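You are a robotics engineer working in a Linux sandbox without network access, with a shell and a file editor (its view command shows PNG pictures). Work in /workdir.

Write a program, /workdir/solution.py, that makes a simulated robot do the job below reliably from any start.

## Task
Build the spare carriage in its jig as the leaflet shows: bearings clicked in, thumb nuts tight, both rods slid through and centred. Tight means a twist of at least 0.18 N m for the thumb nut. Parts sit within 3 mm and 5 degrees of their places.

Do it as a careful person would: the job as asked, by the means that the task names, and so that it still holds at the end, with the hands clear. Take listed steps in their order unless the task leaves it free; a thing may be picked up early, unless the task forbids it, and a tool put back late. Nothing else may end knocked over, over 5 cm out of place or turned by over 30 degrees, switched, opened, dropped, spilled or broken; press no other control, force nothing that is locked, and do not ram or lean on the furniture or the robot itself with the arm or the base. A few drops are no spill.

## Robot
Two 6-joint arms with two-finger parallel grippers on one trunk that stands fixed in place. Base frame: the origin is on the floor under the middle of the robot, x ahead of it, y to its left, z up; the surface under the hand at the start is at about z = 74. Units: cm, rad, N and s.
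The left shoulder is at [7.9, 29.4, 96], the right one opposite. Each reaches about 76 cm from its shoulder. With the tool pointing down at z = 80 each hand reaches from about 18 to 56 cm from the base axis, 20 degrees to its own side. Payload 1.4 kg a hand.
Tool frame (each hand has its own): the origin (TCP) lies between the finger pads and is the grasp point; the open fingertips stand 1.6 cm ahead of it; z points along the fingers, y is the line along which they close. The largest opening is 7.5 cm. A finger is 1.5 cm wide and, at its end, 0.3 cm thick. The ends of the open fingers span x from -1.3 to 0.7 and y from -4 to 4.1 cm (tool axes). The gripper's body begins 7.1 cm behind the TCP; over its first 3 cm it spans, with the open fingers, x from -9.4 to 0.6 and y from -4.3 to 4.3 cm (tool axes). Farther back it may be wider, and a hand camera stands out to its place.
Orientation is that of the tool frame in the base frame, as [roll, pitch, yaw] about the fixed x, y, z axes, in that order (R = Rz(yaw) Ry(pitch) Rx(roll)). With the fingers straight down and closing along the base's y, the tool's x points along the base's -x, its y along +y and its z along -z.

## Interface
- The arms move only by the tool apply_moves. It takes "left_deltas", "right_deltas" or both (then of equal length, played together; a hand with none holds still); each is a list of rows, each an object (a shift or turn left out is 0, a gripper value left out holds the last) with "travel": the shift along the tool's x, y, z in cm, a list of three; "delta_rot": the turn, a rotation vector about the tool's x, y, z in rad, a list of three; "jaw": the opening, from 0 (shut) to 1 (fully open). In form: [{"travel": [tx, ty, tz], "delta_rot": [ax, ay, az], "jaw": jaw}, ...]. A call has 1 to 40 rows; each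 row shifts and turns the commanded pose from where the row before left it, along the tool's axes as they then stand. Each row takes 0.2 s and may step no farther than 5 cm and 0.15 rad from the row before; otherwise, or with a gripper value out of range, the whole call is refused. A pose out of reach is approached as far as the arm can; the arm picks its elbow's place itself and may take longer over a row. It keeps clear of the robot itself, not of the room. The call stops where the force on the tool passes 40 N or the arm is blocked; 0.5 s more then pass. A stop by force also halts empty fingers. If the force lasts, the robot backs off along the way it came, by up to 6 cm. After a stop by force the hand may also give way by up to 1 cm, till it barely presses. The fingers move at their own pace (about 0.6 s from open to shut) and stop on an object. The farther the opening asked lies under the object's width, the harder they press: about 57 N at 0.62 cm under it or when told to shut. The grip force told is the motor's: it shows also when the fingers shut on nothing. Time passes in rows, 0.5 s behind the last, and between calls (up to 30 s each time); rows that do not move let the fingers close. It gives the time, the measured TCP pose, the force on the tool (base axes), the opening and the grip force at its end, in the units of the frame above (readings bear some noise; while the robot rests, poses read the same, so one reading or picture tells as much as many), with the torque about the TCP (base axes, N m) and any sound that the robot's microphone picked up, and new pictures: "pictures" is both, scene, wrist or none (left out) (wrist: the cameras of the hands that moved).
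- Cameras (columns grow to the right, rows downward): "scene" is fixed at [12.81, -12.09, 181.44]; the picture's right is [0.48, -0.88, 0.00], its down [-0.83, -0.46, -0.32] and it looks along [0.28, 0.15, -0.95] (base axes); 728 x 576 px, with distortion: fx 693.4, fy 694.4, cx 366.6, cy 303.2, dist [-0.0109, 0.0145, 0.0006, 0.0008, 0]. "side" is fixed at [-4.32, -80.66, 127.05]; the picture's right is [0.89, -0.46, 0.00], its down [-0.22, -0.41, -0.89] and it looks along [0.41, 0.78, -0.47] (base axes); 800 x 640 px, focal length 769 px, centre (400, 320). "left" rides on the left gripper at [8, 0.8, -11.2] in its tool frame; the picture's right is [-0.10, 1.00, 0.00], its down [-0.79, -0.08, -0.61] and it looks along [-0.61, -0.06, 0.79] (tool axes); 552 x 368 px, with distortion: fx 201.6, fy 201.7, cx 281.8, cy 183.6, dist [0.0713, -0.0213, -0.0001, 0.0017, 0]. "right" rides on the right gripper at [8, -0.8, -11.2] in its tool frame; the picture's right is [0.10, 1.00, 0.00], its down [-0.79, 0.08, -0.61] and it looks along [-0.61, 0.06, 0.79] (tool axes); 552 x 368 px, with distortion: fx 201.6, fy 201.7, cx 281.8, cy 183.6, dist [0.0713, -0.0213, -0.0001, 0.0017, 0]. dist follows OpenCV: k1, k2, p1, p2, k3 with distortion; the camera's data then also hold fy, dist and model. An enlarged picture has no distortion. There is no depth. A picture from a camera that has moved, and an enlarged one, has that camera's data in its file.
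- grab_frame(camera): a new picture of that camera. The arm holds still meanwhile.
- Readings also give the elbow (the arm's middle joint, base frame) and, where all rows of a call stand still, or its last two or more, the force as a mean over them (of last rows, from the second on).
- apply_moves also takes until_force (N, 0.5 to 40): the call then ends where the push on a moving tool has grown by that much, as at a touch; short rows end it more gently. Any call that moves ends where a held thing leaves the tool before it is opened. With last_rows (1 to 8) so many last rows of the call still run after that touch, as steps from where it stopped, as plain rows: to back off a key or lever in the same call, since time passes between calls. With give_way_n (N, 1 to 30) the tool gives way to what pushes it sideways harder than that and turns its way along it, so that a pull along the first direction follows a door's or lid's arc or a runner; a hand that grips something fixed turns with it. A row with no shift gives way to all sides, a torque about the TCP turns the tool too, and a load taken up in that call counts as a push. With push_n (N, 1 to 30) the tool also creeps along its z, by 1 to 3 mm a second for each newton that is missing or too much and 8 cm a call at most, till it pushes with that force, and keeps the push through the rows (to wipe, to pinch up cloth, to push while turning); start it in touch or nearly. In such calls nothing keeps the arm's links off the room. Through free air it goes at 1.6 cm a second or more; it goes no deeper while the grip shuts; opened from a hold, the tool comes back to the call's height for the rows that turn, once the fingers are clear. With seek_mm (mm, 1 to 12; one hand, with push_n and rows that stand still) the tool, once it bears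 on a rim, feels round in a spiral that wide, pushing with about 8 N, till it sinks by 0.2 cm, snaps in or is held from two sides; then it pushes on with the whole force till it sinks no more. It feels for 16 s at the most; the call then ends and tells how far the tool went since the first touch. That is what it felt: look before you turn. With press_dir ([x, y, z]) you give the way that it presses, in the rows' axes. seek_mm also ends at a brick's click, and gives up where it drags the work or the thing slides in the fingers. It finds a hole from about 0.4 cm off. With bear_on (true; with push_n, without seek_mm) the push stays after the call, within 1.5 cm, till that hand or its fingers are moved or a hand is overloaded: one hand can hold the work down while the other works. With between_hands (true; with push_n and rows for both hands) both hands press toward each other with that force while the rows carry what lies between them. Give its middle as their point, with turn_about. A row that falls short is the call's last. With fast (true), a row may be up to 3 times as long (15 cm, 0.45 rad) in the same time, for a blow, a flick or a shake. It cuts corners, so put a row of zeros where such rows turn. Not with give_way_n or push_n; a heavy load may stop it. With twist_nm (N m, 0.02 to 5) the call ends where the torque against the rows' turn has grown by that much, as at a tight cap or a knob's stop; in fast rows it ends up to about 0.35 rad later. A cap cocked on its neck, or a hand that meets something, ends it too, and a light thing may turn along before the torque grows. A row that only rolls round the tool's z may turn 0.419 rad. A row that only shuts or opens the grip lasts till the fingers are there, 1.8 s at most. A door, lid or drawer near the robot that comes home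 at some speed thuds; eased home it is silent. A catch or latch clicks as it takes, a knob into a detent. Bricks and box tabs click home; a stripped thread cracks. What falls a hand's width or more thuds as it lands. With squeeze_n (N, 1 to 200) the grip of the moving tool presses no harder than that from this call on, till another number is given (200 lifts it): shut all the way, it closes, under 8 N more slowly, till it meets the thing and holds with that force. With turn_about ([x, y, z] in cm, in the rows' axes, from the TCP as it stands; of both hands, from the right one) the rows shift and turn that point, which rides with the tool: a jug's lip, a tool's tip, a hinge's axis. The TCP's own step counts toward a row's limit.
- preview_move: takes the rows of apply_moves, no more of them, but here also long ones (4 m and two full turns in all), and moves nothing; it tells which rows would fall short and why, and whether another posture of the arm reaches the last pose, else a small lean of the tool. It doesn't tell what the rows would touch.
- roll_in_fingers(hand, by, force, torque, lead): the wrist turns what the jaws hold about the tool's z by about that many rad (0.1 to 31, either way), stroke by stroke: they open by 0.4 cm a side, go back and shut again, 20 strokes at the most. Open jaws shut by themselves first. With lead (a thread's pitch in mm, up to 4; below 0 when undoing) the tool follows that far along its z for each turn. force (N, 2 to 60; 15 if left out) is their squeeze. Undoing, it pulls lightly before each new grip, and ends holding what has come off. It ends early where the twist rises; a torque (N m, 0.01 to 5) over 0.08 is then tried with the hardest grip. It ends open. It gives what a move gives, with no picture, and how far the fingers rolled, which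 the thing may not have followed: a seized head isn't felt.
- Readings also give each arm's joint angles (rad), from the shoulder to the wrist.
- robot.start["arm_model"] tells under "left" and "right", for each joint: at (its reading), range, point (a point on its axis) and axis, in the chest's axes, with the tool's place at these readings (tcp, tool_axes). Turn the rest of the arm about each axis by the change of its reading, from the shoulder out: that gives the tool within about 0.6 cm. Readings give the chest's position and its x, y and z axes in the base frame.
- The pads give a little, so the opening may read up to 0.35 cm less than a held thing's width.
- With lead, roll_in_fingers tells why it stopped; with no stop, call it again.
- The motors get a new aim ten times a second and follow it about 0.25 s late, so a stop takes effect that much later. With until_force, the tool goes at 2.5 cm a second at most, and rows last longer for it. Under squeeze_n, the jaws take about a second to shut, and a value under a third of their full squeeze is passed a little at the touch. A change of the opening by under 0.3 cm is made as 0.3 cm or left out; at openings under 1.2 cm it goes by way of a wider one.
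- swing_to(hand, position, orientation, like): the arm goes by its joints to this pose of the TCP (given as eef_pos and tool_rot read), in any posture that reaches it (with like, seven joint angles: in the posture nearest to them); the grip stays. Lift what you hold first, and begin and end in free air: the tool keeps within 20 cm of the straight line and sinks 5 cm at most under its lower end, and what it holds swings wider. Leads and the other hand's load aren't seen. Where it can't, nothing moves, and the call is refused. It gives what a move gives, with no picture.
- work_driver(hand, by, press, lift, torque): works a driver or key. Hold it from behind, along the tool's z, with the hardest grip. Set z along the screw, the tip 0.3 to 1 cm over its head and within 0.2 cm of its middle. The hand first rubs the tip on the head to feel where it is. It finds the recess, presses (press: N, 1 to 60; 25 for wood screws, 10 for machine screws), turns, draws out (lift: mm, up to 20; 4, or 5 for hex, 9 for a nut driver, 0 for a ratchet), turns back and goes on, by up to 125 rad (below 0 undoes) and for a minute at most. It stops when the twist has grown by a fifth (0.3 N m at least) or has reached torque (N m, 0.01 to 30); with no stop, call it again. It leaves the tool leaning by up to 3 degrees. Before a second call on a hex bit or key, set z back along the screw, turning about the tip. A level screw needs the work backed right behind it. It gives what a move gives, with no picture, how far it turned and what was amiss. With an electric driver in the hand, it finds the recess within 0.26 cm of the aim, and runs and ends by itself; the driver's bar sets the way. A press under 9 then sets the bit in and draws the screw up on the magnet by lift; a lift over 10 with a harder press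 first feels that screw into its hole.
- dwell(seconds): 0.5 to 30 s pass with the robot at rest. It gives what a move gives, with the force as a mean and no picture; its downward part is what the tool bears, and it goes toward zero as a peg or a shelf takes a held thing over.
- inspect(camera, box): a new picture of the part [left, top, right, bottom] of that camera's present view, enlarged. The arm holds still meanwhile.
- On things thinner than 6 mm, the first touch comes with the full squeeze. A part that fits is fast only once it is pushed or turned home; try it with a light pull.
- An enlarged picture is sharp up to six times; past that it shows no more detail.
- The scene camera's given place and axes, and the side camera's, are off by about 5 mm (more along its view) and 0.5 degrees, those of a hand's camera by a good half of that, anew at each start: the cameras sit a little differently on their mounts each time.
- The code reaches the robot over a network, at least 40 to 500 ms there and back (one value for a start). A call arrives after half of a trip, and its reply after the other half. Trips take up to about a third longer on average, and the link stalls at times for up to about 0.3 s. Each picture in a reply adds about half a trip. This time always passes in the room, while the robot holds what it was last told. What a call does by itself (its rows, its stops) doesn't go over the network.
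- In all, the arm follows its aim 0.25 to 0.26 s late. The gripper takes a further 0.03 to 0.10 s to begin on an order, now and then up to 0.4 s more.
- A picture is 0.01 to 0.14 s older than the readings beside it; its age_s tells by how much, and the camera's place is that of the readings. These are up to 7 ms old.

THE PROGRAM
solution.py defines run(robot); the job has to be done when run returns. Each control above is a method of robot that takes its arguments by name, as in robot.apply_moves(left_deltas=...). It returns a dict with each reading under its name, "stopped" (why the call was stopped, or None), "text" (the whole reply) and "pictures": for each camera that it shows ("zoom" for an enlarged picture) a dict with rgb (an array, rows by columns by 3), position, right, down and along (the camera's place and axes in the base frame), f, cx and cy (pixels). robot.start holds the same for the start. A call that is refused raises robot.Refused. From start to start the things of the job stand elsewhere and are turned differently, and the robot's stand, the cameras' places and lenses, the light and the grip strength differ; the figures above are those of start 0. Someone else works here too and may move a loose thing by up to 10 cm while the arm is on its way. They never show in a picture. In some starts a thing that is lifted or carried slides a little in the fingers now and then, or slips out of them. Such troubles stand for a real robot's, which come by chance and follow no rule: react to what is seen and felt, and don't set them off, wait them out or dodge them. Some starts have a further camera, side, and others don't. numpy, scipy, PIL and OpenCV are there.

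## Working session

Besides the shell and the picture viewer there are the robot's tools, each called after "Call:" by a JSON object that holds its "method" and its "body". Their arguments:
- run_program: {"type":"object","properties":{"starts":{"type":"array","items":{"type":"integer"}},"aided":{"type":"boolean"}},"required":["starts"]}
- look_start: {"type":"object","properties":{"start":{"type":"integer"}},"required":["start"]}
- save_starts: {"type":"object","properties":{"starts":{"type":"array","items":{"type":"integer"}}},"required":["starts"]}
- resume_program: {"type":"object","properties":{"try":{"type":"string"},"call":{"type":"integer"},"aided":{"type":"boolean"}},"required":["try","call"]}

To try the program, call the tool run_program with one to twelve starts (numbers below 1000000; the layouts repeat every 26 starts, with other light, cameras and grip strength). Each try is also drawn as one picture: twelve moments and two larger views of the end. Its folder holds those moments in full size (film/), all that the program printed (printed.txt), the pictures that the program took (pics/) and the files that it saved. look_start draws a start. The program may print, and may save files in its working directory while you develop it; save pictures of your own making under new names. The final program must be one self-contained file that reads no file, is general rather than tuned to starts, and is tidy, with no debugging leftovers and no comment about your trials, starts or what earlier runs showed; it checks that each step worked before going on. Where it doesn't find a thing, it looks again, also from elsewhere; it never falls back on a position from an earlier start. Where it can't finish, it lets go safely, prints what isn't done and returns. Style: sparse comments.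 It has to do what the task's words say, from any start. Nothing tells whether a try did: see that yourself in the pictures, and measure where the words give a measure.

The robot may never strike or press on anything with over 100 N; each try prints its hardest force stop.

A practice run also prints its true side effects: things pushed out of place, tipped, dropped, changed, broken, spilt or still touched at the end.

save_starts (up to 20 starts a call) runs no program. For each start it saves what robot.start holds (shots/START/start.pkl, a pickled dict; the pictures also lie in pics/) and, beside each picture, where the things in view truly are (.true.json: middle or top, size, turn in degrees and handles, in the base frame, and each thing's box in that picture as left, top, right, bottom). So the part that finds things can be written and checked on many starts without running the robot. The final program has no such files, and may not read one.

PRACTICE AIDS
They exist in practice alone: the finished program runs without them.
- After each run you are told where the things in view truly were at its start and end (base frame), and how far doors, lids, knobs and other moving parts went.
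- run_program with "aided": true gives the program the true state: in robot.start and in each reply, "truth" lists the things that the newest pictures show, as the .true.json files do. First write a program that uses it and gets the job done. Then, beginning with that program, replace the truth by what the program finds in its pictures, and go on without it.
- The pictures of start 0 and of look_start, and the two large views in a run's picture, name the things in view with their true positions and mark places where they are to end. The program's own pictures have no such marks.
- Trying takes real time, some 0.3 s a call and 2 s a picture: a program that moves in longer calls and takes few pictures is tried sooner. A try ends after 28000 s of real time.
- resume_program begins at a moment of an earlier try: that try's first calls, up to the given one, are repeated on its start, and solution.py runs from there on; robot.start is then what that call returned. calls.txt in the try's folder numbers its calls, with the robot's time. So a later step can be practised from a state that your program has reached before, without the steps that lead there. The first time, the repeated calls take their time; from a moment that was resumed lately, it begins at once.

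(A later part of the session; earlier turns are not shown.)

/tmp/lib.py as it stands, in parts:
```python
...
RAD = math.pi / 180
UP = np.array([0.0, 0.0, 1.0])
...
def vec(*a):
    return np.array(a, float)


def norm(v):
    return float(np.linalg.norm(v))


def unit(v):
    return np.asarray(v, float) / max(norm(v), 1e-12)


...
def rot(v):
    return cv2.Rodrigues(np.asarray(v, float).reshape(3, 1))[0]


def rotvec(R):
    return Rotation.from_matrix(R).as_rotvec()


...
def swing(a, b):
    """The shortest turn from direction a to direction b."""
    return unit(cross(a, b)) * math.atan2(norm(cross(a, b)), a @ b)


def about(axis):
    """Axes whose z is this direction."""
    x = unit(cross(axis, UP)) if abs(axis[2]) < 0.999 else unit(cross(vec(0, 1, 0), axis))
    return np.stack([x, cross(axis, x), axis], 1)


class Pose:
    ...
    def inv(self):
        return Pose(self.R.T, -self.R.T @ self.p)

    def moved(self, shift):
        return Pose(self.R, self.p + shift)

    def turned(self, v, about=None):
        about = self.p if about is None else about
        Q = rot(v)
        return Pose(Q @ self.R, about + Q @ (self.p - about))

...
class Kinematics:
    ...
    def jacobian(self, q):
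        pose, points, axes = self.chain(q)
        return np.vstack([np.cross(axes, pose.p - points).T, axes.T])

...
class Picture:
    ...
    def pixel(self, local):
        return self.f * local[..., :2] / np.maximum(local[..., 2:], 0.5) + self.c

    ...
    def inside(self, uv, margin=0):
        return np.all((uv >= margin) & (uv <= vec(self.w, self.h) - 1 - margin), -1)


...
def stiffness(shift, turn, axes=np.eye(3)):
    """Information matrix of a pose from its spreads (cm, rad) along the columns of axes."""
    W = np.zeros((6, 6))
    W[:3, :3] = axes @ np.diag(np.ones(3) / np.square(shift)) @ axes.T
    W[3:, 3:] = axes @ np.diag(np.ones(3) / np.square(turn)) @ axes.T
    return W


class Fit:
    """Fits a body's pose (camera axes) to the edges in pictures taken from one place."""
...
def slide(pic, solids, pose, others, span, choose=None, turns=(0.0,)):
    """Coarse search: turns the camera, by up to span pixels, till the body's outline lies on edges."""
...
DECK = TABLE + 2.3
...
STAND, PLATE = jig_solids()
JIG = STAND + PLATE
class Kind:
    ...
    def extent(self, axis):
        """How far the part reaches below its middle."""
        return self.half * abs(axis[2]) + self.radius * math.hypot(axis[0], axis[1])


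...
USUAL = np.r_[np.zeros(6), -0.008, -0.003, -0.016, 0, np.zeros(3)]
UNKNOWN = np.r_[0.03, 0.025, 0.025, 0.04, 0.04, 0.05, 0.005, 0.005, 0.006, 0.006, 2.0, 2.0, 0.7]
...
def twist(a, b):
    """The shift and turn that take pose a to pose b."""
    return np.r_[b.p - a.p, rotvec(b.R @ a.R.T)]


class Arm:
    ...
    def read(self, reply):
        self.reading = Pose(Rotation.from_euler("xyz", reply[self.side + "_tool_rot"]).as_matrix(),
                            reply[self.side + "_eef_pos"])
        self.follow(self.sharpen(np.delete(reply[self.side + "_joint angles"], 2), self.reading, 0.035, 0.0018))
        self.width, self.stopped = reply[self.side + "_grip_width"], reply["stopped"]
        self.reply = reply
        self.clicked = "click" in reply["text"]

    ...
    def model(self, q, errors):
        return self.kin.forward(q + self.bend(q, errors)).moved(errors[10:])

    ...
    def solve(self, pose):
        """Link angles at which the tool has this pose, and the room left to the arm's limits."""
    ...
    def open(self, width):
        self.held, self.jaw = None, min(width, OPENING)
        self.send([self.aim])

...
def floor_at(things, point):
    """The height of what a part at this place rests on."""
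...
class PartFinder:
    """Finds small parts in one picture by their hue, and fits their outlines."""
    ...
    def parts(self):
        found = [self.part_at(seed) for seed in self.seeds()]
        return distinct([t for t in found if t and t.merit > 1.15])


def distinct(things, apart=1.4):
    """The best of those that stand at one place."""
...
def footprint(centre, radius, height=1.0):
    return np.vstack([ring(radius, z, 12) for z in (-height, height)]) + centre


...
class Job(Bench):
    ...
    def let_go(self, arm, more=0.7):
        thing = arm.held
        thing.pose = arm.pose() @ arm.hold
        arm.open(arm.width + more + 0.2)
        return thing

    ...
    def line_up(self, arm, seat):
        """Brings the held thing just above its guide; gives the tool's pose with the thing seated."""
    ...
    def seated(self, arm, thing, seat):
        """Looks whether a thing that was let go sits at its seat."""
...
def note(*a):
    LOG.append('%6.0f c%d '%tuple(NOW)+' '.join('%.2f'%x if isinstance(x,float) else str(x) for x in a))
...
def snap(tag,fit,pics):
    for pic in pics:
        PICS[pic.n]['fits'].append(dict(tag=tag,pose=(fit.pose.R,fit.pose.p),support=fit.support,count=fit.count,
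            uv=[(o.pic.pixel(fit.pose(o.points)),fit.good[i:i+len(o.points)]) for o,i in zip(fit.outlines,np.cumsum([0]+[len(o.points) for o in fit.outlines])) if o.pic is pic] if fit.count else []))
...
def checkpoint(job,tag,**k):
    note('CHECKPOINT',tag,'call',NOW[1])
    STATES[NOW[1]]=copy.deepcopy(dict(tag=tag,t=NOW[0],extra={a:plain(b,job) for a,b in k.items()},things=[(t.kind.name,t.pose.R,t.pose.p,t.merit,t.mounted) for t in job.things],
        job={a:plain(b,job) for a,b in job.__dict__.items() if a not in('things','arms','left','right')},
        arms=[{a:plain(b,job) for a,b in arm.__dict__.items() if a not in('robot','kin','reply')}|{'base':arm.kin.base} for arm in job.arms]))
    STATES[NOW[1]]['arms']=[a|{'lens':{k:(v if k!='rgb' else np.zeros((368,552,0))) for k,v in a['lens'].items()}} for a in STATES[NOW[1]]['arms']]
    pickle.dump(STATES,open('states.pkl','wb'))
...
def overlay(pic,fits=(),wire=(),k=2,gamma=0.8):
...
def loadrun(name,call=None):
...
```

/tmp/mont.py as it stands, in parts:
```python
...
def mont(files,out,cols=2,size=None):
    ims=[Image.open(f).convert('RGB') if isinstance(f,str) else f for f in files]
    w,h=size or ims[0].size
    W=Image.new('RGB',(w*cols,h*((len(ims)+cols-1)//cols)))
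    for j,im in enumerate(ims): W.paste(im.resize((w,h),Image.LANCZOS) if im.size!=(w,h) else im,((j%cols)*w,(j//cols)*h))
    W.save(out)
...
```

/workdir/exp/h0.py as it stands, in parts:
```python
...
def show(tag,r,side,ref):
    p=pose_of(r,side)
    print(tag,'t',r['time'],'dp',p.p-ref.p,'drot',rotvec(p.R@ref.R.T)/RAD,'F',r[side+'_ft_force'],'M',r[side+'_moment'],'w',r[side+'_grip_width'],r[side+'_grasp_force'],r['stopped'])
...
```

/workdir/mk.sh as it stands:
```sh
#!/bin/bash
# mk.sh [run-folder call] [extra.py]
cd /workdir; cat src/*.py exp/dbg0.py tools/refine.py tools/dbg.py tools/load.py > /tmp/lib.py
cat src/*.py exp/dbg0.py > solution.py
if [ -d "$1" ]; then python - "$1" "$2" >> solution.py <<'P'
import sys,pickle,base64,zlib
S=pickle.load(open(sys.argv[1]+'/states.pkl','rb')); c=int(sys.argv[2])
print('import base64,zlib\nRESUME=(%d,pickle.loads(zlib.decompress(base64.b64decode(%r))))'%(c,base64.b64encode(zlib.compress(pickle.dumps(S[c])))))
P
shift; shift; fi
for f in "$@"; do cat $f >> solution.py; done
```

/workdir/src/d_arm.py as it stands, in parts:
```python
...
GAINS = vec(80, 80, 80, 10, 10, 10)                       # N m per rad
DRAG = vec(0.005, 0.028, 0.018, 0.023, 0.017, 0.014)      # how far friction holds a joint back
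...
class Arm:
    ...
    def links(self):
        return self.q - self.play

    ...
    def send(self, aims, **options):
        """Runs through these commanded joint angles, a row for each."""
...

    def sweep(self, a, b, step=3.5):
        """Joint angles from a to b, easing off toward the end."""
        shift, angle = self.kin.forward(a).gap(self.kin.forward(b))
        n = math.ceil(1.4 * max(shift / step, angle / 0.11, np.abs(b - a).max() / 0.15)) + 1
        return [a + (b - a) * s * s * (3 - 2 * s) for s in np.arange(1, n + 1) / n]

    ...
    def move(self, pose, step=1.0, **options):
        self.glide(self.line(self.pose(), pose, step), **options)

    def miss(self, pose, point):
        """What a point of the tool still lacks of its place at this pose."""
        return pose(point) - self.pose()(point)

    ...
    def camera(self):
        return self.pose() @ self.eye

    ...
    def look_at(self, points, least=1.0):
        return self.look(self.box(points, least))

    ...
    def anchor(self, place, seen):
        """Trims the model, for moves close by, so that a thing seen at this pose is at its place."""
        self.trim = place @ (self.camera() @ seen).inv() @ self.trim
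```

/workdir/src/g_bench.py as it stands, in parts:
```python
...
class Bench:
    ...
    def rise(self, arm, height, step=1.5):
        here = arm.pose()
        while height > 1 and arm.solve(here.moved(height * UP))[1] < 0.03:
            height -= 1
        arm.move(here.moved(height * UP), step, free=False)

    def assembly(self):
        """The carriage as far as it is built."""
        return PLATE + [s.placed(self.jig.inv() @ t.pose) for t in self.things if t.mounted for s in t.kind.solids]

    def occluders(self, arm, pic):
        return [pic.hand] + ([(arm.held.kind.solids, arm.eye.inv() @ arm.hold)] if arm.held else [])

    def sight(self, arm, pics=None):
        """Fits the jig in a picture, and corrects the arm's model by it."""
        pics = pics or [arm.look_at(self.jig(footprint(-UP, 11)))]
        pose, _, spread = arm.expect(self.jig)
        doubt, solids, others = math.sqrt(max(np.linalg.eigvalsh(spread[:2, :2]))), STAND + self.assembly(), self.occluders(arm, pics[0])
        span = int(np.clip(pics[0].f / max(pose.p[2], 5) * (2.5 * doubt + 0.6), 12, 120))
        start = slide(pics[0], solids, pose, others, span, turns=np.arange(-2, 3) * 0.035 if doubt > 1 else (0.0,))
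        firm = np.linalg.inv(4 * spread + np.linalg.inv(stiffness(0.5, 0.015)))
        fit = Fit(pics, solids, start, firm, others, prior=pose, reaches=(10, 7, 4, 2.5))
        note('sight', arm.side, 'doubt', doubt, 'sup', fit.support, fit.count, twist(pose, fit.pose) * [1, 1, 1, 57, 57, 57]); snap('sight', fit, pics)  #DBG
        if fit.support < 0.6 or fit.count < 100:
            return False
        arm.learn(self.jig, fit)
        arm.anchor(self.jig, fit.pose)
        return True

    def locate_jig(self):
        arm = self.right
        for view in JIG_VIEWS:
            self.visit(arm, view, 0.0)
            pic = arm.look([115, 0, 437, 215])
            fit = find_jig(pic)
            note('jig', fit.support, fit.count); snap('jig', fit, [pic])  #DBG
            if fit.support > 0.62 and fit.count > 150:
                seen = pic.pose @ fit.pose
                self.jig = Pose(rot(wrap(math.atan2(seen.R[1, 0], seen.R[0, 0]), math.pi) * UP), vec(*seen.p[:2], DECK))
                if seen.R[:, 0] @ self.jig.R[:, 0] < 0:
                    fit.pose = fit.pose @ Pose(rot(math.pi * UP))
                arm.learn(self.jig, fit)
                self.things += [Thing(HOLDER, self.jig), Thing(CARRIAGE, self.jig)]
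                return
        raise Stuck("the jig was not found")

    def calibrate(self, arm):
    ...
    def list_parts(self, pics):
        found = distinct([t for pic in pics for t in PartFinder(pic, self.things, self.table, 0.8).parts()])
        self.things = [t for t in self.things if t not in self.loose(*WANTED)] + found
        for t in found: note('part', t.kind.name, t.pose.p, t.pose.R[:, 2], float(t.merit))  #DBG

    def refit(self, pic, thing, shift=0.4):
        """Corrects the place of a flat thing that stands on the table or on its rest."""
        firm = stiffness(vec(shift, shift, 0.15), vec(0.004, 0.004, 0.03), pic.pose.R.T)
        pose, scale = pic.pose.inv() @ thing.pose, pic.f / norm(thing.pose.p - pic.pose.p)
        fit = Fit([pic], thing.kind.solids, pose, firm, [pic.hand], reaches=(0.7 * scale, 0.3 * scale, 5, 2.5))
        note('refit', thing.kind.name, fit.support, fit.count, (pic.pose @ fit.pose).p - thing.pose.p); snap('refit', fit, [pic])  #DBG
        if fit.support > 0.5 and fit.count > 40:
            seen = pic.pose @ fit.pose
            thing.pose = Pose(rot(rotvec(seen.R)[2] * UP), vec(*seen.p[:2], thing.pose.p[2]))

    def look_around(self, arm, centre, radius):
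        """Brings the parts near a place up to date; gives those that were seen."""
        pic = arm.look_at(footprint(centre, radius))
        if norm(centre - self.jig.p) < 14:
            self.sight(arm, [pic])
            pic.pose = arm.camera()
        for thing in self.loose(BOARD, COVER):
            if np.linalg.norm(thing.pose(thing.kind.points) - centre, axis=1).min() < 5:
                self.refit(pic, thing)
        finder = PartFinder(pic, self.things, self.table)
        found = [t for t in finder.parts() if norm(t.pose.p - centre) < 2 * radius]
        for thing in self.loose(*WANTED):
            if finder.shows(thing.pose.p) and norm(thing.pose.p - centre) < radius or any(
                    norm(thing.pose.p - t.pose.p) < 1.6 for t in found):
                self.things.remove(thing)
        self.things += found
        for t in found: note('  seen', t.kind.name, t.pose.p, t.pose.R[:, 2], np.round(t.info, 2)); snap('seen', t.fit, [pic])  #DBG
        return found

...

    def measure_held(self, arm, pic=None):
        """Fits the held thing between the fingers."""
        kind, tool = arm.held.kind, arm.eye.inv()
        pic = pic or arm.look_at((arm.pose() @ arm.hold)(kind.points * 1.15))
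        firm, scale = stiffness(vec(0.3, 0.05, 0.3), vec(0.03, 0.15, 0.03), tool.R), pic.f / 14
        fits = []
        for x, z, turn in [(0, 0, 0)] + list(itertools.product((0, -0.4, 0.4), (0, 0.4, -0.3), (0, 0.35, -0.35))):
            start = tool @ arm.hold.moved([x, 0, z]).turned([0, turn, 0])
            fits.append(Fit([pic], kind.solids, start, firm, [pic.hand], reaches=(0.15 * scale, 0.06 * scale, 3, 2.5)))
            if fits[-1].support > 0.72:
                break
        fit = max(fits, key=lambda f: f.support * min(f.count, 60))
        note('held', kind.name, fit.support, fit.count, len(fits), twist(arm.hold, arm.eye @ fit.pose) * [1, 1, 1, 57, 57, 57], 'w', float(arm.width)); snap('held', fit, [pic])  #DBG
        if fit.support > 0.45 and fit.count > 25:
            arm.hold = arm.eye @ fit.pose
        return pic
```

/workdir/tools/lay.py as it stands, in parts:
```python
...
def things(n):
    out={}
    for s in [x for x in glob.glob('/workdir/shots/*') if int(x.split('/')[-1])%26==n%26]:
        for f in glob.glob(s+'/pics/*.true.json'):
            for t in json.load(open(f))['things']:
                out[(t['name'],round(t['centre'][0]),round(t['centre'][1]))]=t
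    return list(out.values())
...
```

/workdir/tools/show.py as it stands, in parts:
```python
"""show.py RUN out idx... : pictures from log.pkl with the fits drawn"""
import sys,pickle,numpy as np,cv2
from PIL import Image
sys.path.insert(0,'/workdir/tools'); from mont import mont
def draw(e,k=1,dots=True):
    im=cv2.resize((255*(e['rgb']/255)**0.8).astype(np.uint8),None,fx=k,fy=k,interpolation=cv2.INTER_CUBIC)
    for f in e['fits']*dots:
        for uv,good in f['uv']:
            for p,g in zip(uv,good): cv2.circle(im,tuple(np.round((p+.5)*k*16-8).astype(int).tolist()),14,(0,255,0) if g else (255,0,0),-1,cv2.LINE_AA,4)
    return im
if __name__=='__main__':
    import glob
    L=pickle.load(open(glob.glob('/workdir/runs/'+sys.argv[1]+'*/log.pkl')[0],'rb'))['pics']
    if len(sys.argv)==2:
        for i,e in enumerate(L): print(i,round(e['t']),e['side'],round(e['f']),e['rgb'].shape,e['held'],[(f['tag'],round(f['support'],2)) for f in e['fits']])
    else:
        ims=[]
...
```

```bash
cd /workdir && cat > /tmp/a.py <<'E'
exec(open('/tmp/lib.py').read())
import sys; sys.path.insert(0,'tools'); from lay import things
from scipy.optimize import least_squares
for name,n,c in (('011_start1074',1074,(48.2,0)),('011_start1066',1066,(48.2,-10))):
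    job,pics,L=loadrun(name)
    T=things(n%26); C=np.array([t['centre'] for t in T])
    arms={a.side:a for a in job.arms}
    obs=[];parts={}
    for i in range(2,25):
        p=pics[i]; a=arms[p.side]; pose=p.pose.inv()@job.jig
        if p.e['fits']: pose=Pose(*p.e['fits'][0]['pose']); pose=pose if (p.pose@pose).R[0,0]>0 else pose@Pose(rot(math.pi*UP))
        else:
            parts[i]=[(t.kind,p.pose.inv()(t.pose.p),t.pose.p[2]) for t in PartFinder(p,job.things,job.table,0.8).parts() if t.merit>1.55]
            if p.inside(p.pixel(pose(footprint(0*UP,6)))).mean()<0.7: continue
            pose=slide(p,JIG,pose,[p.hand],40)
        f=Fit([p],JIG,pose,stiffness(1,.03),[p.hand],reaches=(10,7,4,2.5))
        if not p.e['fits']: print(i,round(f.support,2),f.count,twist(p.pose.inv()@job.jig,f.pose))
        if f.support>.6: obs.append((i,p,f))
    for label,use,sb in(('cal free',0,2),('cal tied',0,.2),('all free',1,2),('all tied',1,.2)):
        U=np.r_[UNKNOWN[:10],sb,sb,.5]
        def un(x): return {'right':USUAL+x[:13]*U,'left':USUAL+x[13:26]*U},Pose(rot(x[28]*.1*UP)@job.jig.R,job.jig.p+[x[26]*5,x[27]*5,0])
        def res(x):
            E,J=un(x); r=[x]
            for i,p,f in obs:
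                if i in parts and not use: continue
                N=np.linalg.inv(f.information)+np.linalg.inv(stiffness(.12,.003))
                r.append(np.linalg.solve(np.linalg.cholesky(N),twist((arms[p.side].model(p.links,E[p.side])@p.eye).inv()@J,f.pose)))
            return np.concatenate(r)
        s=least_squares(res,np.zeros(29)); E,J=un(s.x)
        toT=Pose(p=[*c,DECK])@J.inv(); errs=[]
        for i,ps in parts.items():
            p=pics[i]; cam=arms[p.side].model(p.links,E[p.side])@p.eye; e=[]
            for k,l,z in ps:
                w=cam(l); w=cam.p+(w-cam.p)*(z-cam.p[2])/(w[2]-cam.p[2]); w=toT(w); j=np.linalg.norm((C-w)[:,:2],axis=1).argmin()
                if norm((w-C[j])[:2])<4: e.append((w-C[j])[:2])
            if e: errs.append(np.median(e,0))
        print(label,'cost %.1f'%(2*s.cost),len(s.fun)-29,'jig',J.p,round(rotvec(J.R)[2]*57.3,1),'rms %.2f'%np.sqrt(np.mean(np.square(errs))*2),np.round(errs,1).tolist())
        print('    ',np.round(E['right'],3).tolist(),np.round(E['left'],3).tolist())
E
python /tmp/a.py
```

```text
cal free cost 34.6 66 jig [47.68 -0.54 76.3 ] -0.5 rms 0.63 [[-0.1, -0.5], [-0.0, 0.0], [0.0, 0.0], [-0.4, -0.9], [-0.2, 1.0], [-0.1, 0.6], [-0.1, -0.1], [0.0, -0.1], [-0.4, 0.9], [-0.2, 0.6]]
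     [-0.002, -0.016, -0.001, 0.045, 0.053, -0.037, -0.006, -0.003, -0.017, -0.0, 0.105, 0.48, -0.222] [-0.003, -0.011, 0.0, 0.016, -0.015, -0.002, -0.007, -0.003, -0.017, 0.001, 0.034, -0.122, -0.148]
cal tied cost 36.7 66 jig [47.61 -0.77 76.3 ] -0.6 rms 0.66 [[-0.1, -0.5], [0.1, 0.0], [0.1, -0.0], [-0.3, -1.0], [-0.2, 1.0], [-0.0, 0.6], [-0.0, -0.0], [0.1, 0.0], [-0.2, 1.0], [-0.1, 0.8]]
     [-0.001, -0.012, -0.005, 0.046, 0.053, -0.034, -0.006, -0.003, -0.017, -0.001, 0.003, 0.141, -0.191] [0.001, -0.006, -0.004, 0.016, -0.014, 0.0, -0.006, -0.003, -0.017, 0.001, -0.002, -0.137, -0.104]
all free cost 34.6 66 jig [47.68 -0.54 76.3 ] -0.5 rms 0.63 [[-0.1, -0.5], [-0.0, 0.0], [0.0, 0.0], [-0.4, -0.9], [-0.2, 1.0], [-0.1, 0.6], [-0.1, -0.1], [0.0, -0.1], [-0.4, 0.9], [-0.2, 0.6]]
     [-0.002, -0.016, -0.001, 0.045, 0.053, -0.037, -0.006, -0.003, -0.017, -0.0, 0.105, 0.48, -0.222] [-0.003, -0.011, 0.0, 0.016, -0.015, -0.002, -0.007, -0.003, -0.017, 0.001, 0.034, -0.122, -0.148]
all tied cost 36.7 66 jig [47.61 -0.77 76.3 ] -0.6 rms 0.66 [[-0.1, -0.5], [0.1, 0.0], [0.1, -0.0], [-0.3, -1.0], [-0.2, 1.0], [-0.0, 0.6], [-0.0, -0.0], [0.1, 0.0], [-0.2, 1.0], [-0.1, 0.8]]
     [-0.001, -0.012, -0.005, 0.046, 0.053, -0.034, -0.006, -0.003, -0.017, -0.001, 0.003, 0.141, -0.191] [0.001, -0.006, -0.004, 0.016, -0.014, 0.0, -0.006, -0.003, -0.017, 0.001, -0.002, -0.137, -0.104]
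cal free cost 23.7 66 jig [ 48.58 -10.18  76.3 ] 0.2 rms 0.43 [[-0.2, -0.5], [0.1, 0.3], [-0.3, -0.7], [-0.2, 0.3], [-0.2, 0.3], [-0.0, 0.3], [0.0, 0.1], [-0.2, 0.4]]
     [-0.01, -0.009, -0.009, -0.006, -0.024, -0.023, -0.007, -0.002, -0.016, 0.001, -0.054, -0.269, -0.141] [-0.007, -0.008, -0.004, -0.001, -0.017, 0.071, -0.006, -0.002, -0.015, -0.001, -0.026, 0.181, -0.094]
cal tied cost 24.9 66 jig [ 48.63 -10.14  76.3 ] 0.2 rms 0.44 [[-0.2, -0.5], [0.1, 0.3], [-0.3, -0.6], [-0.3, 0.3], [-0.3, 0.3], [-0.1, 0.2], [-0.1, 0.0], [-0.4, 0.3]]
     [-0.012, -0.011, -0.007, -0.006, -0.025, -0.025, -0.007, -0.002, -0.016, 0.001, -0.0, -0.102, -0.158] [-0.009, -0.012, -0.001, -0.001, -0.017, 0.069, -0.007, -0.003, -0.015, -0.001, -0.001, 0.101, -0.149]
all free cost 23.7 66 jig [ 48.58 -10.18  76.3 ] 0.2 rms 0.43 [[-0.2, -0.5], [0.1, 0.3], [-0.3, -0.7], [-0.2, 0.3], [-0.2, 0.3], [-0.0, 0.3], [0.0, 0.1], [-0.2, 0.4]]
     [-0.01, -0.009, -0.009, -0.006, -0.024, -0.023, -0.007, -0.002, -0.016, 0.001, -0.054, -0.269, -0.141] [-0.007, -0.008, -0.004, -0.001, -0.017, 0.071, -0.006, -0.002, -0.015, -0.001, -0.026, 0.181, -0.094]
all tied cost 24.9 66 jig [ 48.63 -10.14  76.3 ] 0.2 rms 0.44 [[-0.2, -0.5], [0.1, 0.3], [-0.3, -0.6], [-0.3, 0.3], [-0.3, 0.3], [-0.1, 0.2], [-0.1, 0.0], [-0.4, 0.3]]
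     [-0.012, -0.011, -0.007, -0.006, -0.025, -0.025, -0.007, -0.002, -0.016, 0.001, -0.0, -0.102, -0.158] [-0.009, -0.012, -0.001, -0.001, -0.017, 0.069, -0.007, -0.003, -0.015, -0.001, -0.001, 0.101, -0.149]
```

```bash
cd /workdir && python - <<'E'
def sub(f,a,b,n=1):
    s=open(f).read(); assert s.count(a)>=1,(f,a); open(f,'w').write(s.replace(a,b) if n==0 else s.replace(a,b,n))
sub('src/d_arm.py','''    def sweep(self, a, b, step=3.5):''','''    def press(self, force, rows=4):
        """Presses with this force on what the tool touches, from the posture in which it stands."""
        load = self.kin.jacobian(self.links())[:3].T @ force / 100 / GAINS
        before, aim = self.aim, self.q + load + DRAG * np.clip(load / DRAG, -1, 1)
        self.load = aim - self.q
        self.send([before + (aim - before) * min(1, (i + 1) / rows) for i in range(rows + 1)])

    def easiest(self, direction, skew):
        """The direction, within an angle of this one, in which a push loads the wrist least."""
        J = self.kin.jacobian(self.links())[:3, 3:].T
        across = about(direction)[:, :2]
        lean = across @ np.linalg.lstsq(J @ across, -J @ direction, rcond=None)[0]
        return direction + unit(lean) * min(norm(lean), math.tan(skew))

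    def sweep(self, a, b, step=3.5):''')
sub('src/g_bench.py','''    def sight(self, arm, pics=None):
        """Fits the jig in a picture, and corrects the arm's model by it."""
        pics = pics or [arm.look_at(self.jig(footprint(-UP, 11)))]''','''    def sight(self, arm, pics=None):
        """Fits the jig in a picture, and corrects the arm's model by it."""
        pics = pics or [arm.look_at(self.jig(footprint(-UP, 11)))]''')
sub('src/g_bench.py','''            self.sight(arm, [pic])
            pic.pose = arm.camera()
''','''            self.glimpse(arm, pic)
''')
sub('src/g_bench.py','''    def locate_jig(self):''','''    def glimpse(self, arm, pic):
        """Corrects the hand's place by a part of the jig that a picture happens to show."""
        pose, scale = pic.pose.inv() @ self.jig, pic.f / norm(self.jig.p - pic.pose.p)
        fit = Fit([pic], STAND + self.assembly(), pose, stiffness(vec(0.4, 0.4, 0.15), 0.002, pic.pose.R.T), [pic.hand],
                  reaches=(0.6 * scale, 0.25 * scale, 5, 2.5))
        note('glimpse', fit.support, fit.count, twist(self.jig, pic.pose @ fit.pose)[:3]); snap('glimpse', fit, [pic])  #DBG
        if fit.support > 0.6 and fit.count > 80:
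            arm.anchor(self.jig, fit.pose)
            pic.pose = arm.camera()

    def locate_jig(self):''')
sub('src/g_bench.py','''        found = distinct([t for pic in pics for t in PartFinder(pic, self.things, self.table, 0.8).parts()])
''','''        sightings = [(t, pic, norm(t.pose.p - pic.pose.p)) for pic in pics for t in PartFinder(pic, self.things, self.table, 0.8).parts()]
        kept = []
        for thing, pic, distance in sorted(sightings, key=lambda s: 0.012 * s[2] - s[0].merit):
            if all(other is pic or norm(thing.pose.p - t.pose.p) > 0.5 + 0.06 * distance for t, other in kept):
                kept.append((thing, pic))
        found = [self.at_rest(t) for t, _ in kept]
''')
sub('src/g_bench.py','''    def refit(self, pic, thing, shift=0.4):''','''    def at_rest(self, part):
        """Sets a fitted part upright or level, and on what is under it, where it is nearly so."""
        axis = part.pose.R[:, 2]
        if abs(axis[2]) > 0.997 or abs(axis[2]) < 0.07:
            resting = unit(axis * ((0, 0, 1) if abs(axis[2]) > 0.5 else (1, 1, 0)))
            part.pose, axis = part.pose.turned(swing(axis, resting)), resting
        lift = floor_at(self.things, part.pose.p) + part.kind.extent(axis) - part.pose.p[2]
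        part.pose = part.pose.moved(lift * (lift > -0.55) * UP)
        return part

    def refit(self, pic, thing, shift=0.4):''')
sub('src/g_bench.py','''        found = [t for t in finder.parts() if norm''','''        found = [self.at_rest(t) for t in finder.parts() if norm''')
s=open('src/g_bench.py').read()
a=s.index("        seen = pic.pose @ fit.pose\n        axis = seen.R[:, 2]"); b=s.index("    def measure_held")
s=s[:a]+'''        seen = pic.pose @ fit.pose
        note('measure', part.kind.name, fit.support, fit.count, seen.p - part.pose.p, seen.R[:, 2]); snap('measure', fit, [pic])  #DBG
        if fit.support < 0.5 or fit.count < 30:
            return False
        part.pose = seen
        arm.trim = arm.trim.moved(self.at_rest(part).pose.p - seen.p)
        return True

'''+s[b:]
open('src/g_bench.py','w').write(s)
E
cat > exp/x2.py <<'E'
def main(job,extra):
    arm=getattr(job,extra['arm']); seat=extra['seat']
    tool=job.line_up(arm,seat); note('tilt',math.degrees(math.acos(-tool.R[2,2])))
    def view(tag):
        pic=arm.look_at(footprint(seat.p+.3*UP,1.8)); hold=arm.hold; job.measure_held(arm,pic)
        pose=pic.pose.inv()@job.jig
        fit=Fit([pic],JIG,pose,stiffness(.4,.004),job.occluders(arm,pic),reaches=(25,15,8,4,2.5)); snap('jig',fit,[pic])
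        note(tag,'bearing in jig',(fit.pose.inv()@arm.eye.inv()@arm.hold).p,'tip',(fit.pose.inv()@arm.eye.inv())([.6,0,1.49]),'sup',fit.support,fit.count,'miss',arm.miss(tool,hold.p),arm.reply[arm.side+'_ft_force'],arm.aim-arm.q)
    view('above')
    arm.move(tool.moved(0.1*UP),0.3,free=False); view('on')
    try:
        for f in (6,12,18,24,30,35):
            d=arm.easiest(-UP,15*RAD); arm.press(f*d); view('press %d'%f)
            if arm.clicked: break
    except Setback as e: note('setback',e)
    arm.press(0*UP); view('eased')
    thing=job.let_go(arm); job.rise(arm,1.5,.5); job.seated(arm,thing,seat); job.rise(arm,3); job.seated(arm,thing,seat)
    checkpoint(job,'released',**extra)
E
./mk.sh runs/011_start1074 64 exp/x2.py
```

```text
(no output)
```

Call:
{"method": "resume_program", "body": {"try": "011_start1074", "call": 64}}

```text
start 1074: the program ran to its end; ended at 150 s after 31 calls; force stops 0; side effects: none; picture: runs/012_start1074/film.png
truly, at the start (base frame, cm): belt idler middle [61.3, 10.1, 74.7], turned 30.0 degrees; belt idler middle [41.0, 11.4, 74.7], turned -145.0 degrees; belt idler middle [34.4, 32.3, 74.7], turned -130.0 degrees; belt idler middle [38.9, 30.9, 74.7], turned 35.0 degrees; spacer middle [50.7, 40.6, 75.0], turned 179.0 degrees; spacer middle [63.8, 31.4, 75.0], turned 71.0 degrees; guide rod middle [30.8, -11.4, 76.0], turned -103.0 degrees; guide rod middle [35.1, -12.4, 76.0], turned -103.0 degrees; cover plate middle [32.5, 15.9, 75.6], turned -88.0 degrees; linear bearing middle [31.2, 5.9, 74.7], turned 151.0 degrees; linear bearing middle [24.1, 13.2, 74.7], turned 85.0 degrees; linear bearing middle [62.9, 21.4, 74.7], turned 36.0 degrees; linear bearing middle [59.5, 40.8,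 74.7], turned -116.0 degrees; thumb nut middle [36.1, 4.8, 74.6], turned -156.0 degrees; thumb nut middle [46.9, -13.2, 74.6], turned 136.0 degrees; plate rest middle [32.5, 15.9, 74.7], turned -88.0 degrees
truly, at the end (base frame, cm): belt idler middle [61.3, 10.1, 74.7], turned 30.0 degrees; belt idler middle [41.0, 11.4, 74.7], turned -145.0 degrees; belt idler middle [34.4, 32.3, 74.7], turned -130.0 degrees; belt idler middle [38.9, 30.9, 74.7], turned 35.0 degrees; spacer middle [50.7, 40.6, 75.0], turned 179.0 degrees; spacer middle [63.8, 31.4, 75.0], turned 71.0 degrees; guide rod middle [30.8, -11.4, 76.0], turned -103.0 degrees; guide rod middle [35.1, -12.4, 76.0], turned -103.0 degrees; cover plate middle [32.5, 15.9, 75.6], turned -88.0 degrees; linear bearing middle [52.4, 3.6, 77.4], turned 90.0 degrees; linear bearing middle [24.1, 13.2, 74.7], turned 85.0 degrees; linear bearing middle [62.9, 21.4, 74.7], turned 36.0 degrees; linear bearing middle [59.5, 40.8, 74.7], turned -116.0 degrees; thumb nut middle [36.1, 4.8, 74.6], turned -156.0 degrees; thumb nut middle [46.9, -13.2, 74.6], turned 136.0 degrees; carriage base middle [48.2, 0.0, 77.8], turned -90.0 degrees
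```

```bash
cd /workdir; cat runs/012*/log.txt; python tools/show.py 012; python tools/show.py 012 3n 4n 5n 6n 7n 8n
```

```text
   114 c64 travel right [52.73  5.15 83.03] rise 3 least 3.35
   119 c66 sight right doubt 0.14 sup 0.90 528 [ 0.01  0.09 -0.01  0.24 -0.03 -0.01]
   122 c69 held bearing 0.77 138 1 [ 0.01  0.01  0.02 -1.    0.96  0.09] w 2.34
   122 c70 register 0.81 822 [ 0.01  0.09 -0.02] [-0.05 -0.14  0.02]
   122 c70 line up [-0.08 -0.04 -0.3 ]
   129 c75 lined [-0.03 -0.03 -0.05]
   129 c75 tilt 30.22
   129 c76 held bearing 0.74 140 15 [-0.28  0.02  0.46  0.18 18.13 -0.1 ] w 2.34
   129 c76 above bearing in jig [4.69 3.64 1.64] tip [4.31 3.59 1.41] sup 0.77 453 miss [-0.04 -0.03 -0.9 ] [-3.7, -3.8, 1.9] [ 0.01  0.03 -0.02  0.02  0.02  0.01]
   131 c78 held bearing 0.72 110 28 [-0.38 -0.07  0.47  0.01 -0.35 -0.01] w 2.34
   131 c78 on bearing in jig [5.28 3.54 0.81] tip [4.34 3.57 0.79] sup 0.73 426 miss [-0.1  -0.01 -0.24] [4.6, 3.5, 6.3] [ 0.    0.03  0.02 -0.03  0.01 -0.01]
   133 c80 held bearing 0.77 106 1 [-0.07 -0.01  0.1   0.38 -2.21  0.27] w 2.34
   133 c80 press 6 bearing in jig [5.4  3.53 0.75] tip [4.35 3.57 0.77] sup 0.71 406 miss [-0.05  0.04 -0.02] [3.7, 4.1, 11.9] [-0.    0.06  0.03  0.03 -0.01  0.  ]
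   135 c82 held bearing 0.73 105 1 [-0.08 -0.01  0.12  0.32  0.22  0.14] w 2.34
   135 c82 press 12 bearing in jig [5.06 3.54 0.64] tip [3.87 3.59 0.73] sup 0.32 436 miss [-0.    0.08  0.21] [0.6, 3.1, 15.3] [-0.01  0.1   0.05  0.05 -0.01  0.  ]
   137 c84 held bearing 0.72 104 8 [ 0.1   0.   -0.16  0.44 -2.88  0.29] w 2.34
   137 c84 press 18 bearing in jig [5.19 3.48 0.13] tip [4.17 3.52 0.15] sup 0.21 485 miss [0.03 0.13 0.43] [-4.2, -0.7, 20.7] [-0.02  0.14  0.07  0.06 -0.02 -0.  ]
   140 c86 held bearing 0.72 116 28 [-0.44 -0.02  0.64 -0.72 17.73 -0.38] w 2.34
   140 c86 press 24 bearing in jig [ 5.46  3.25 -0.11] tip [3.74 3.32 0.24] sup 0.11 427 miss [0.17 0.27 0.81] [-1.3, 4.4, 28.2] [-0.02  0.18  0.09  0.07 -0.02  0.  ]
   141 c87    text right stops so far: 1 | stopped in row 3 (right hand): the arm was blocked (hand on something outside); the commanded pose is now the measured one
   141 c88 setback stopped in row 3 (right hand): the arm was blocked (hand on something outside); the commanded pose is now the measured one
   144 c89    text right stops so far: 1
   144 c90 held bearing 0.72 116 28 [-0.   -0.01  0.22  0.72 18.37  0.6 ] w 2.34
   144 c90 eased bearing in jig [6.13 3.5  0.27] tip [4.29 3.59 0.79] sup 0.63 457 miss [-0.1   0.06 -0.14] [0.1, 0.0, 0.6] [-0. -0.  0. -0. -0.  0.]
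   146 c91    text right stops so far: 1
   148 c92    text right stops so far: 1
   148 c93 seated 0.52 141 [-0.09 -0.02 -0.16  0.32 -0.08 -0.42]
   149 c94    text right stops so far: 1
   149 c95 seated 0.61 139 [-0.   -0.01  0.19 -0.09 -0.08 -0.14]
   149 c95 CHECKPOINT released call 95
0 119 right 250 (372, 552, 3) bearing [('sight', 0.9)]
1 122 right 1214 (372, 552, 3) bearing [('held', 0.77), ('reg', 0.81)]
2 122 right 318 (372, 552, 3) bearing [('reg', 0.81)]
3 129 right 1213 (372, 552, 3) bearing [('held', 0.74), ('jig', 0.77)]
4 131 right 1214 (372, 552, 3) bearing [('held', 0.72), ('jig', 0.73)]
5 133 right 1214 (372, 552, 3) bearing [('held', 0.77), ('jig', 0.71)]
6 135 right 1214 (372, 552, 3) bearing [('held', 0.73), ('jig', 0.32)]
7 137 right 1214 (372, 552, 3) bearing [('held', 0.72), ('jig', 0.21)]
8 140 right 1214 (372, 552, 3) bearing [('held', 0.72), ('jig', 0.11)]
9 144 right 1214 (372, 552, 3) bearing [('held', 0.72), ('jig', 0.63)]
10 148 right 1215 (372, 552, 3) None [('seated', 0.52)]
11 149 right 1216 (372, 552, 3) None [('seated', 0.61)]
```

View /tmp/o.png

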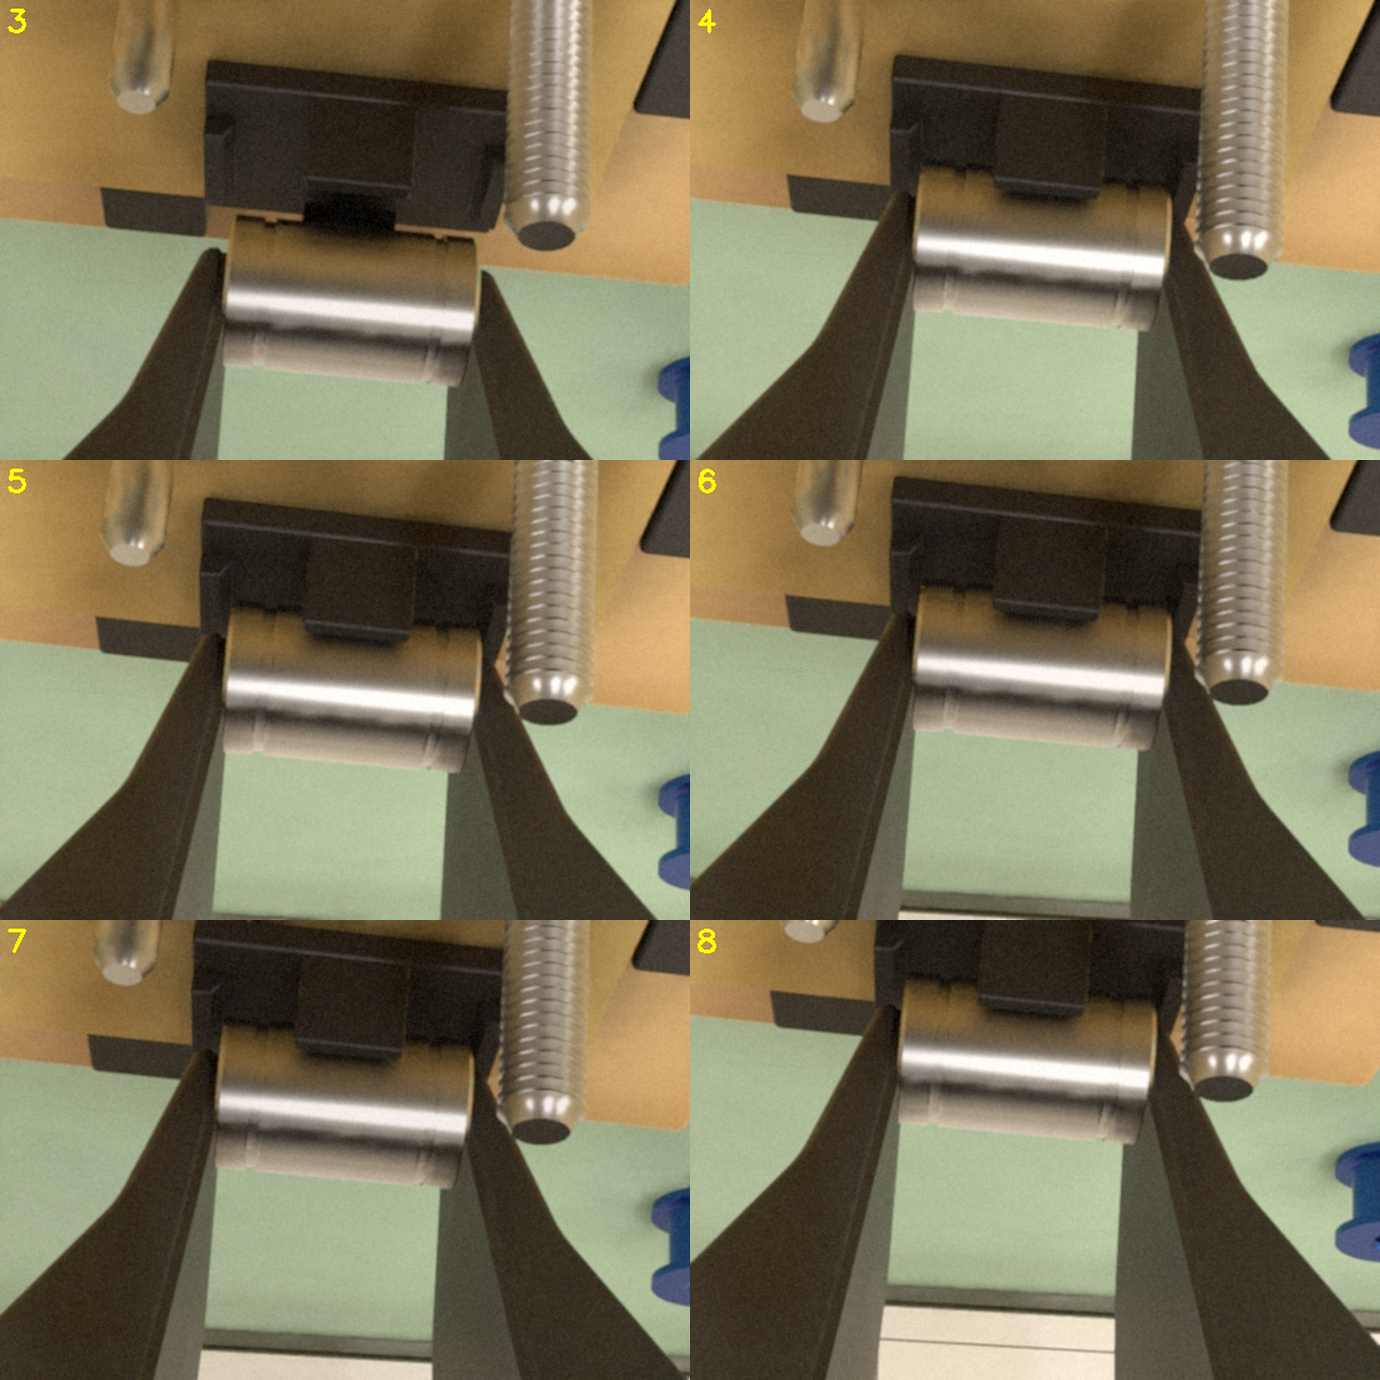

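```bash
cd /workdir && python tools/show.py 012 1 3 10 11; cat runs/012*/calls.txt | tail -32 | tr '\n' ';'; grep -rn -i "sound\|click\|heard" runs/0*/printed.txt | head; python - <<'E'
import pickle
S=pickle.load(open('/workdir/shots/2/start.pkl','rb')) if __import__('os').path.exists('/workdir/shots/2/start.pkl') else None
print(S.keys()); print(S['text'])
E
```

```text
64 113.7 s inspect;65 119.3 s apply_moves;66 119.4 s inspect;67 121.1 s apply_moves;68 122.2 s apply_moves;69 122.4 s inspect;70 122.7 s inspect;71 124.1 s apply_moves;72 125.3 s apply_moves;73 126.4 s apply_moves;74 127.5 s apply_moves;75 128.7 s apply_moves;76 128.8 s inspect;77 130.9 s apply_moves;78 131.1 s inspect;79 133.3 s apply_moves;80 133.5 s inspect;81 135.4 s apply_moves;82 135.5 s inspect;83 137.4 s apply_moves;84 137.6 s inspect;85 139.5 s apply_moves;86 139.7 s inspect;87 141.4 s apply_moves;88 142.3 s swing_to;89 144.0 s apply_moves;90 144.2 s inspect;91 145.7 s apply_moves;92 147.5 s apply_moves;93 147.6 s inspect;94 149.3 s apply_moves;95 149.5 s inspect;dict_keys(['stopped', 'text', 'time', 'left_eef_pos', 'left_tool_rot', 'left_ft_force', 'left_moment', 'left_grip_width', 'left_grasp_force', 'left_joint angles', 'left_elbow', 'right_eef_pos', 'right_tool_rot', 'right_ft_force', 'right_moment', 'right_grip_width', 'right_grasp_force', 'right_joint angles', 'right_elbow', 'chest position', 'chest axes', 'pictures', 'arm_model'])
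time: 0.0
left_eef_pos: [29.99, 38.96, 96.61]
left_tool_rot: [3.133, -0.033, -3.129]
left_ft_force: [0.9, -0.1, 0.4]
left_moment: [0.03, 0.01, 0.04]
left_grip_width: 7.5
left_grasp_force: 0.0
left_joint angles: [-0.297, 0.126, 0.0, 1.752, 1.293, 1.588, -0.284]
left_elbow: [11.1, 31.61, 122.2]
right_eef_pos: [33.35, -25.96, 100.06]
right_tool_rot: [3.131, 0.007, -3.135]
right_ft_force: [-0.1, -1.0, -0.5]
right_moment: [-0.02, 0.01, -0.04]
right_grip_width: 7.5
right_grasp_force: 0.0
right_joint angles: [0.122, 0.178, 0.0, 1.548, 1.407, 1.562, 0.115]
right_elbow: [12.6, -29.19, 121.99]
chest position: [0.02, -0.0, 96.0]
chest axes: [[1.0, 0.0, 0.0], [0.0, 1.0, 0.0], [0.0, 0.0, 1.0]]
```

View /tmp/o.png

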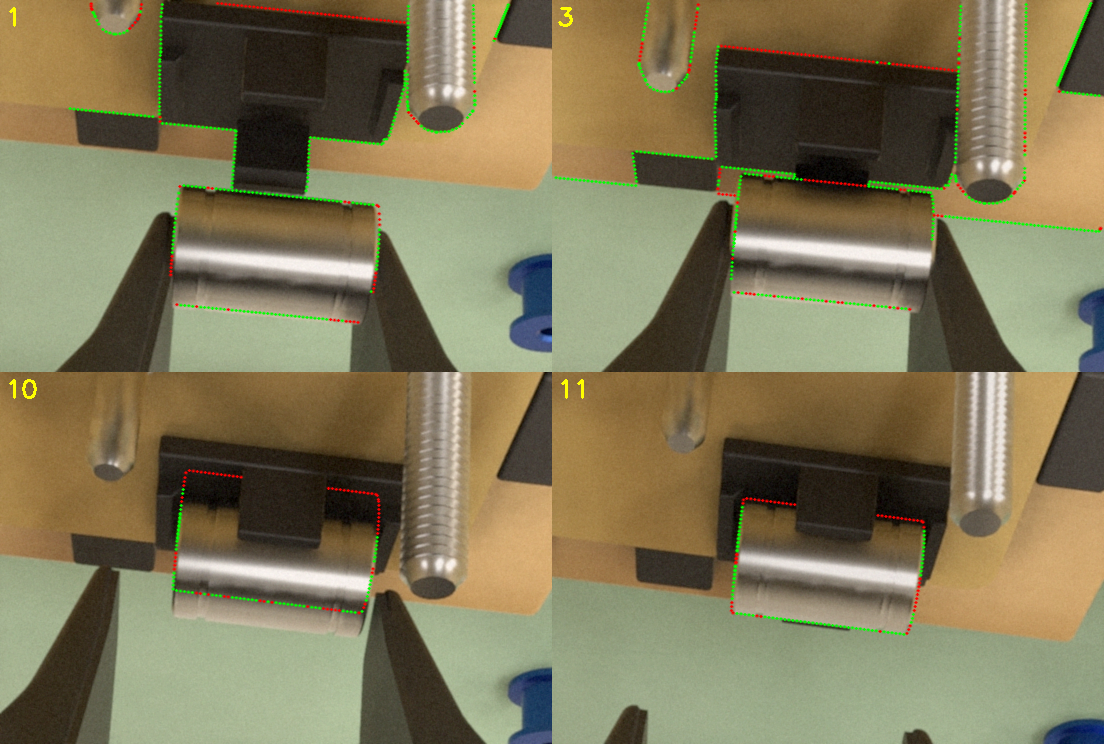

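```bash
cd /workdir && cat > /tmp/a.py <<'E'
exec(open('/tmp/lib.py').read())
import sys; sys.path.insert(0,'tools'); from mont import mont
job,pics,L=loadrun('012')
ims=[]
for i in (1,4):
    p=pics[i]; f=[f for f in p.e['fits'] if f['tag'] in('reg','jig')][0]; pose=Pose(*f['pose'])
    ims+=[overlay(p,k=2,gamma=.45).crop((200,0,1000,520)),overlay(p,wire=[(PLATE,pose)]+[p.hand],k=2,gamma=.45).crop((200,0,1000,520))]
mont(ims,'/tmp/o.png',2)
E
python /tmp/a.py; cat shots/2/pics/*scene.true.json | head -c 700
```

```text
{"time_s": 0.0, "things": [{"name": "belt idler", "centre": [48.4, -0.5, 74.7], "size": [1.8, 1.8, 1.4], "yaw": 151.0, "tilt": 0, "foot_top_z": [74.0, 75.4], "box": [282, 365, 296, 381]}, {"name": "belt idler", "centre": [42.0, 11.4, 75.5], "size": [1.8, 1.8, 1.4], "yaw": -88.0, "tilt": 0, "foot_top_z": [74.8, 76.2], "box": [236, 443, 251, 461]}, {"name": "belt idler", "centre": [36.9, -10.3, 74.7], "size": [1.8, 1.8, 1.4], "yaw": -161.0, "tilt": 0, "foot_top_z": [74.0, 75.4], "box": [390, 380, 405, 397]}, {"name": "belt idler", "centre": [39.1, -1.4, 74.7], "size": [1.8, 1.8, 1.4], "yaw": -166.0, "tilt": 0, "foot_top_z": [74.0, 75.4], "box": [330, 405, 344, 423]}, {"name": "spacer", "centre
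```

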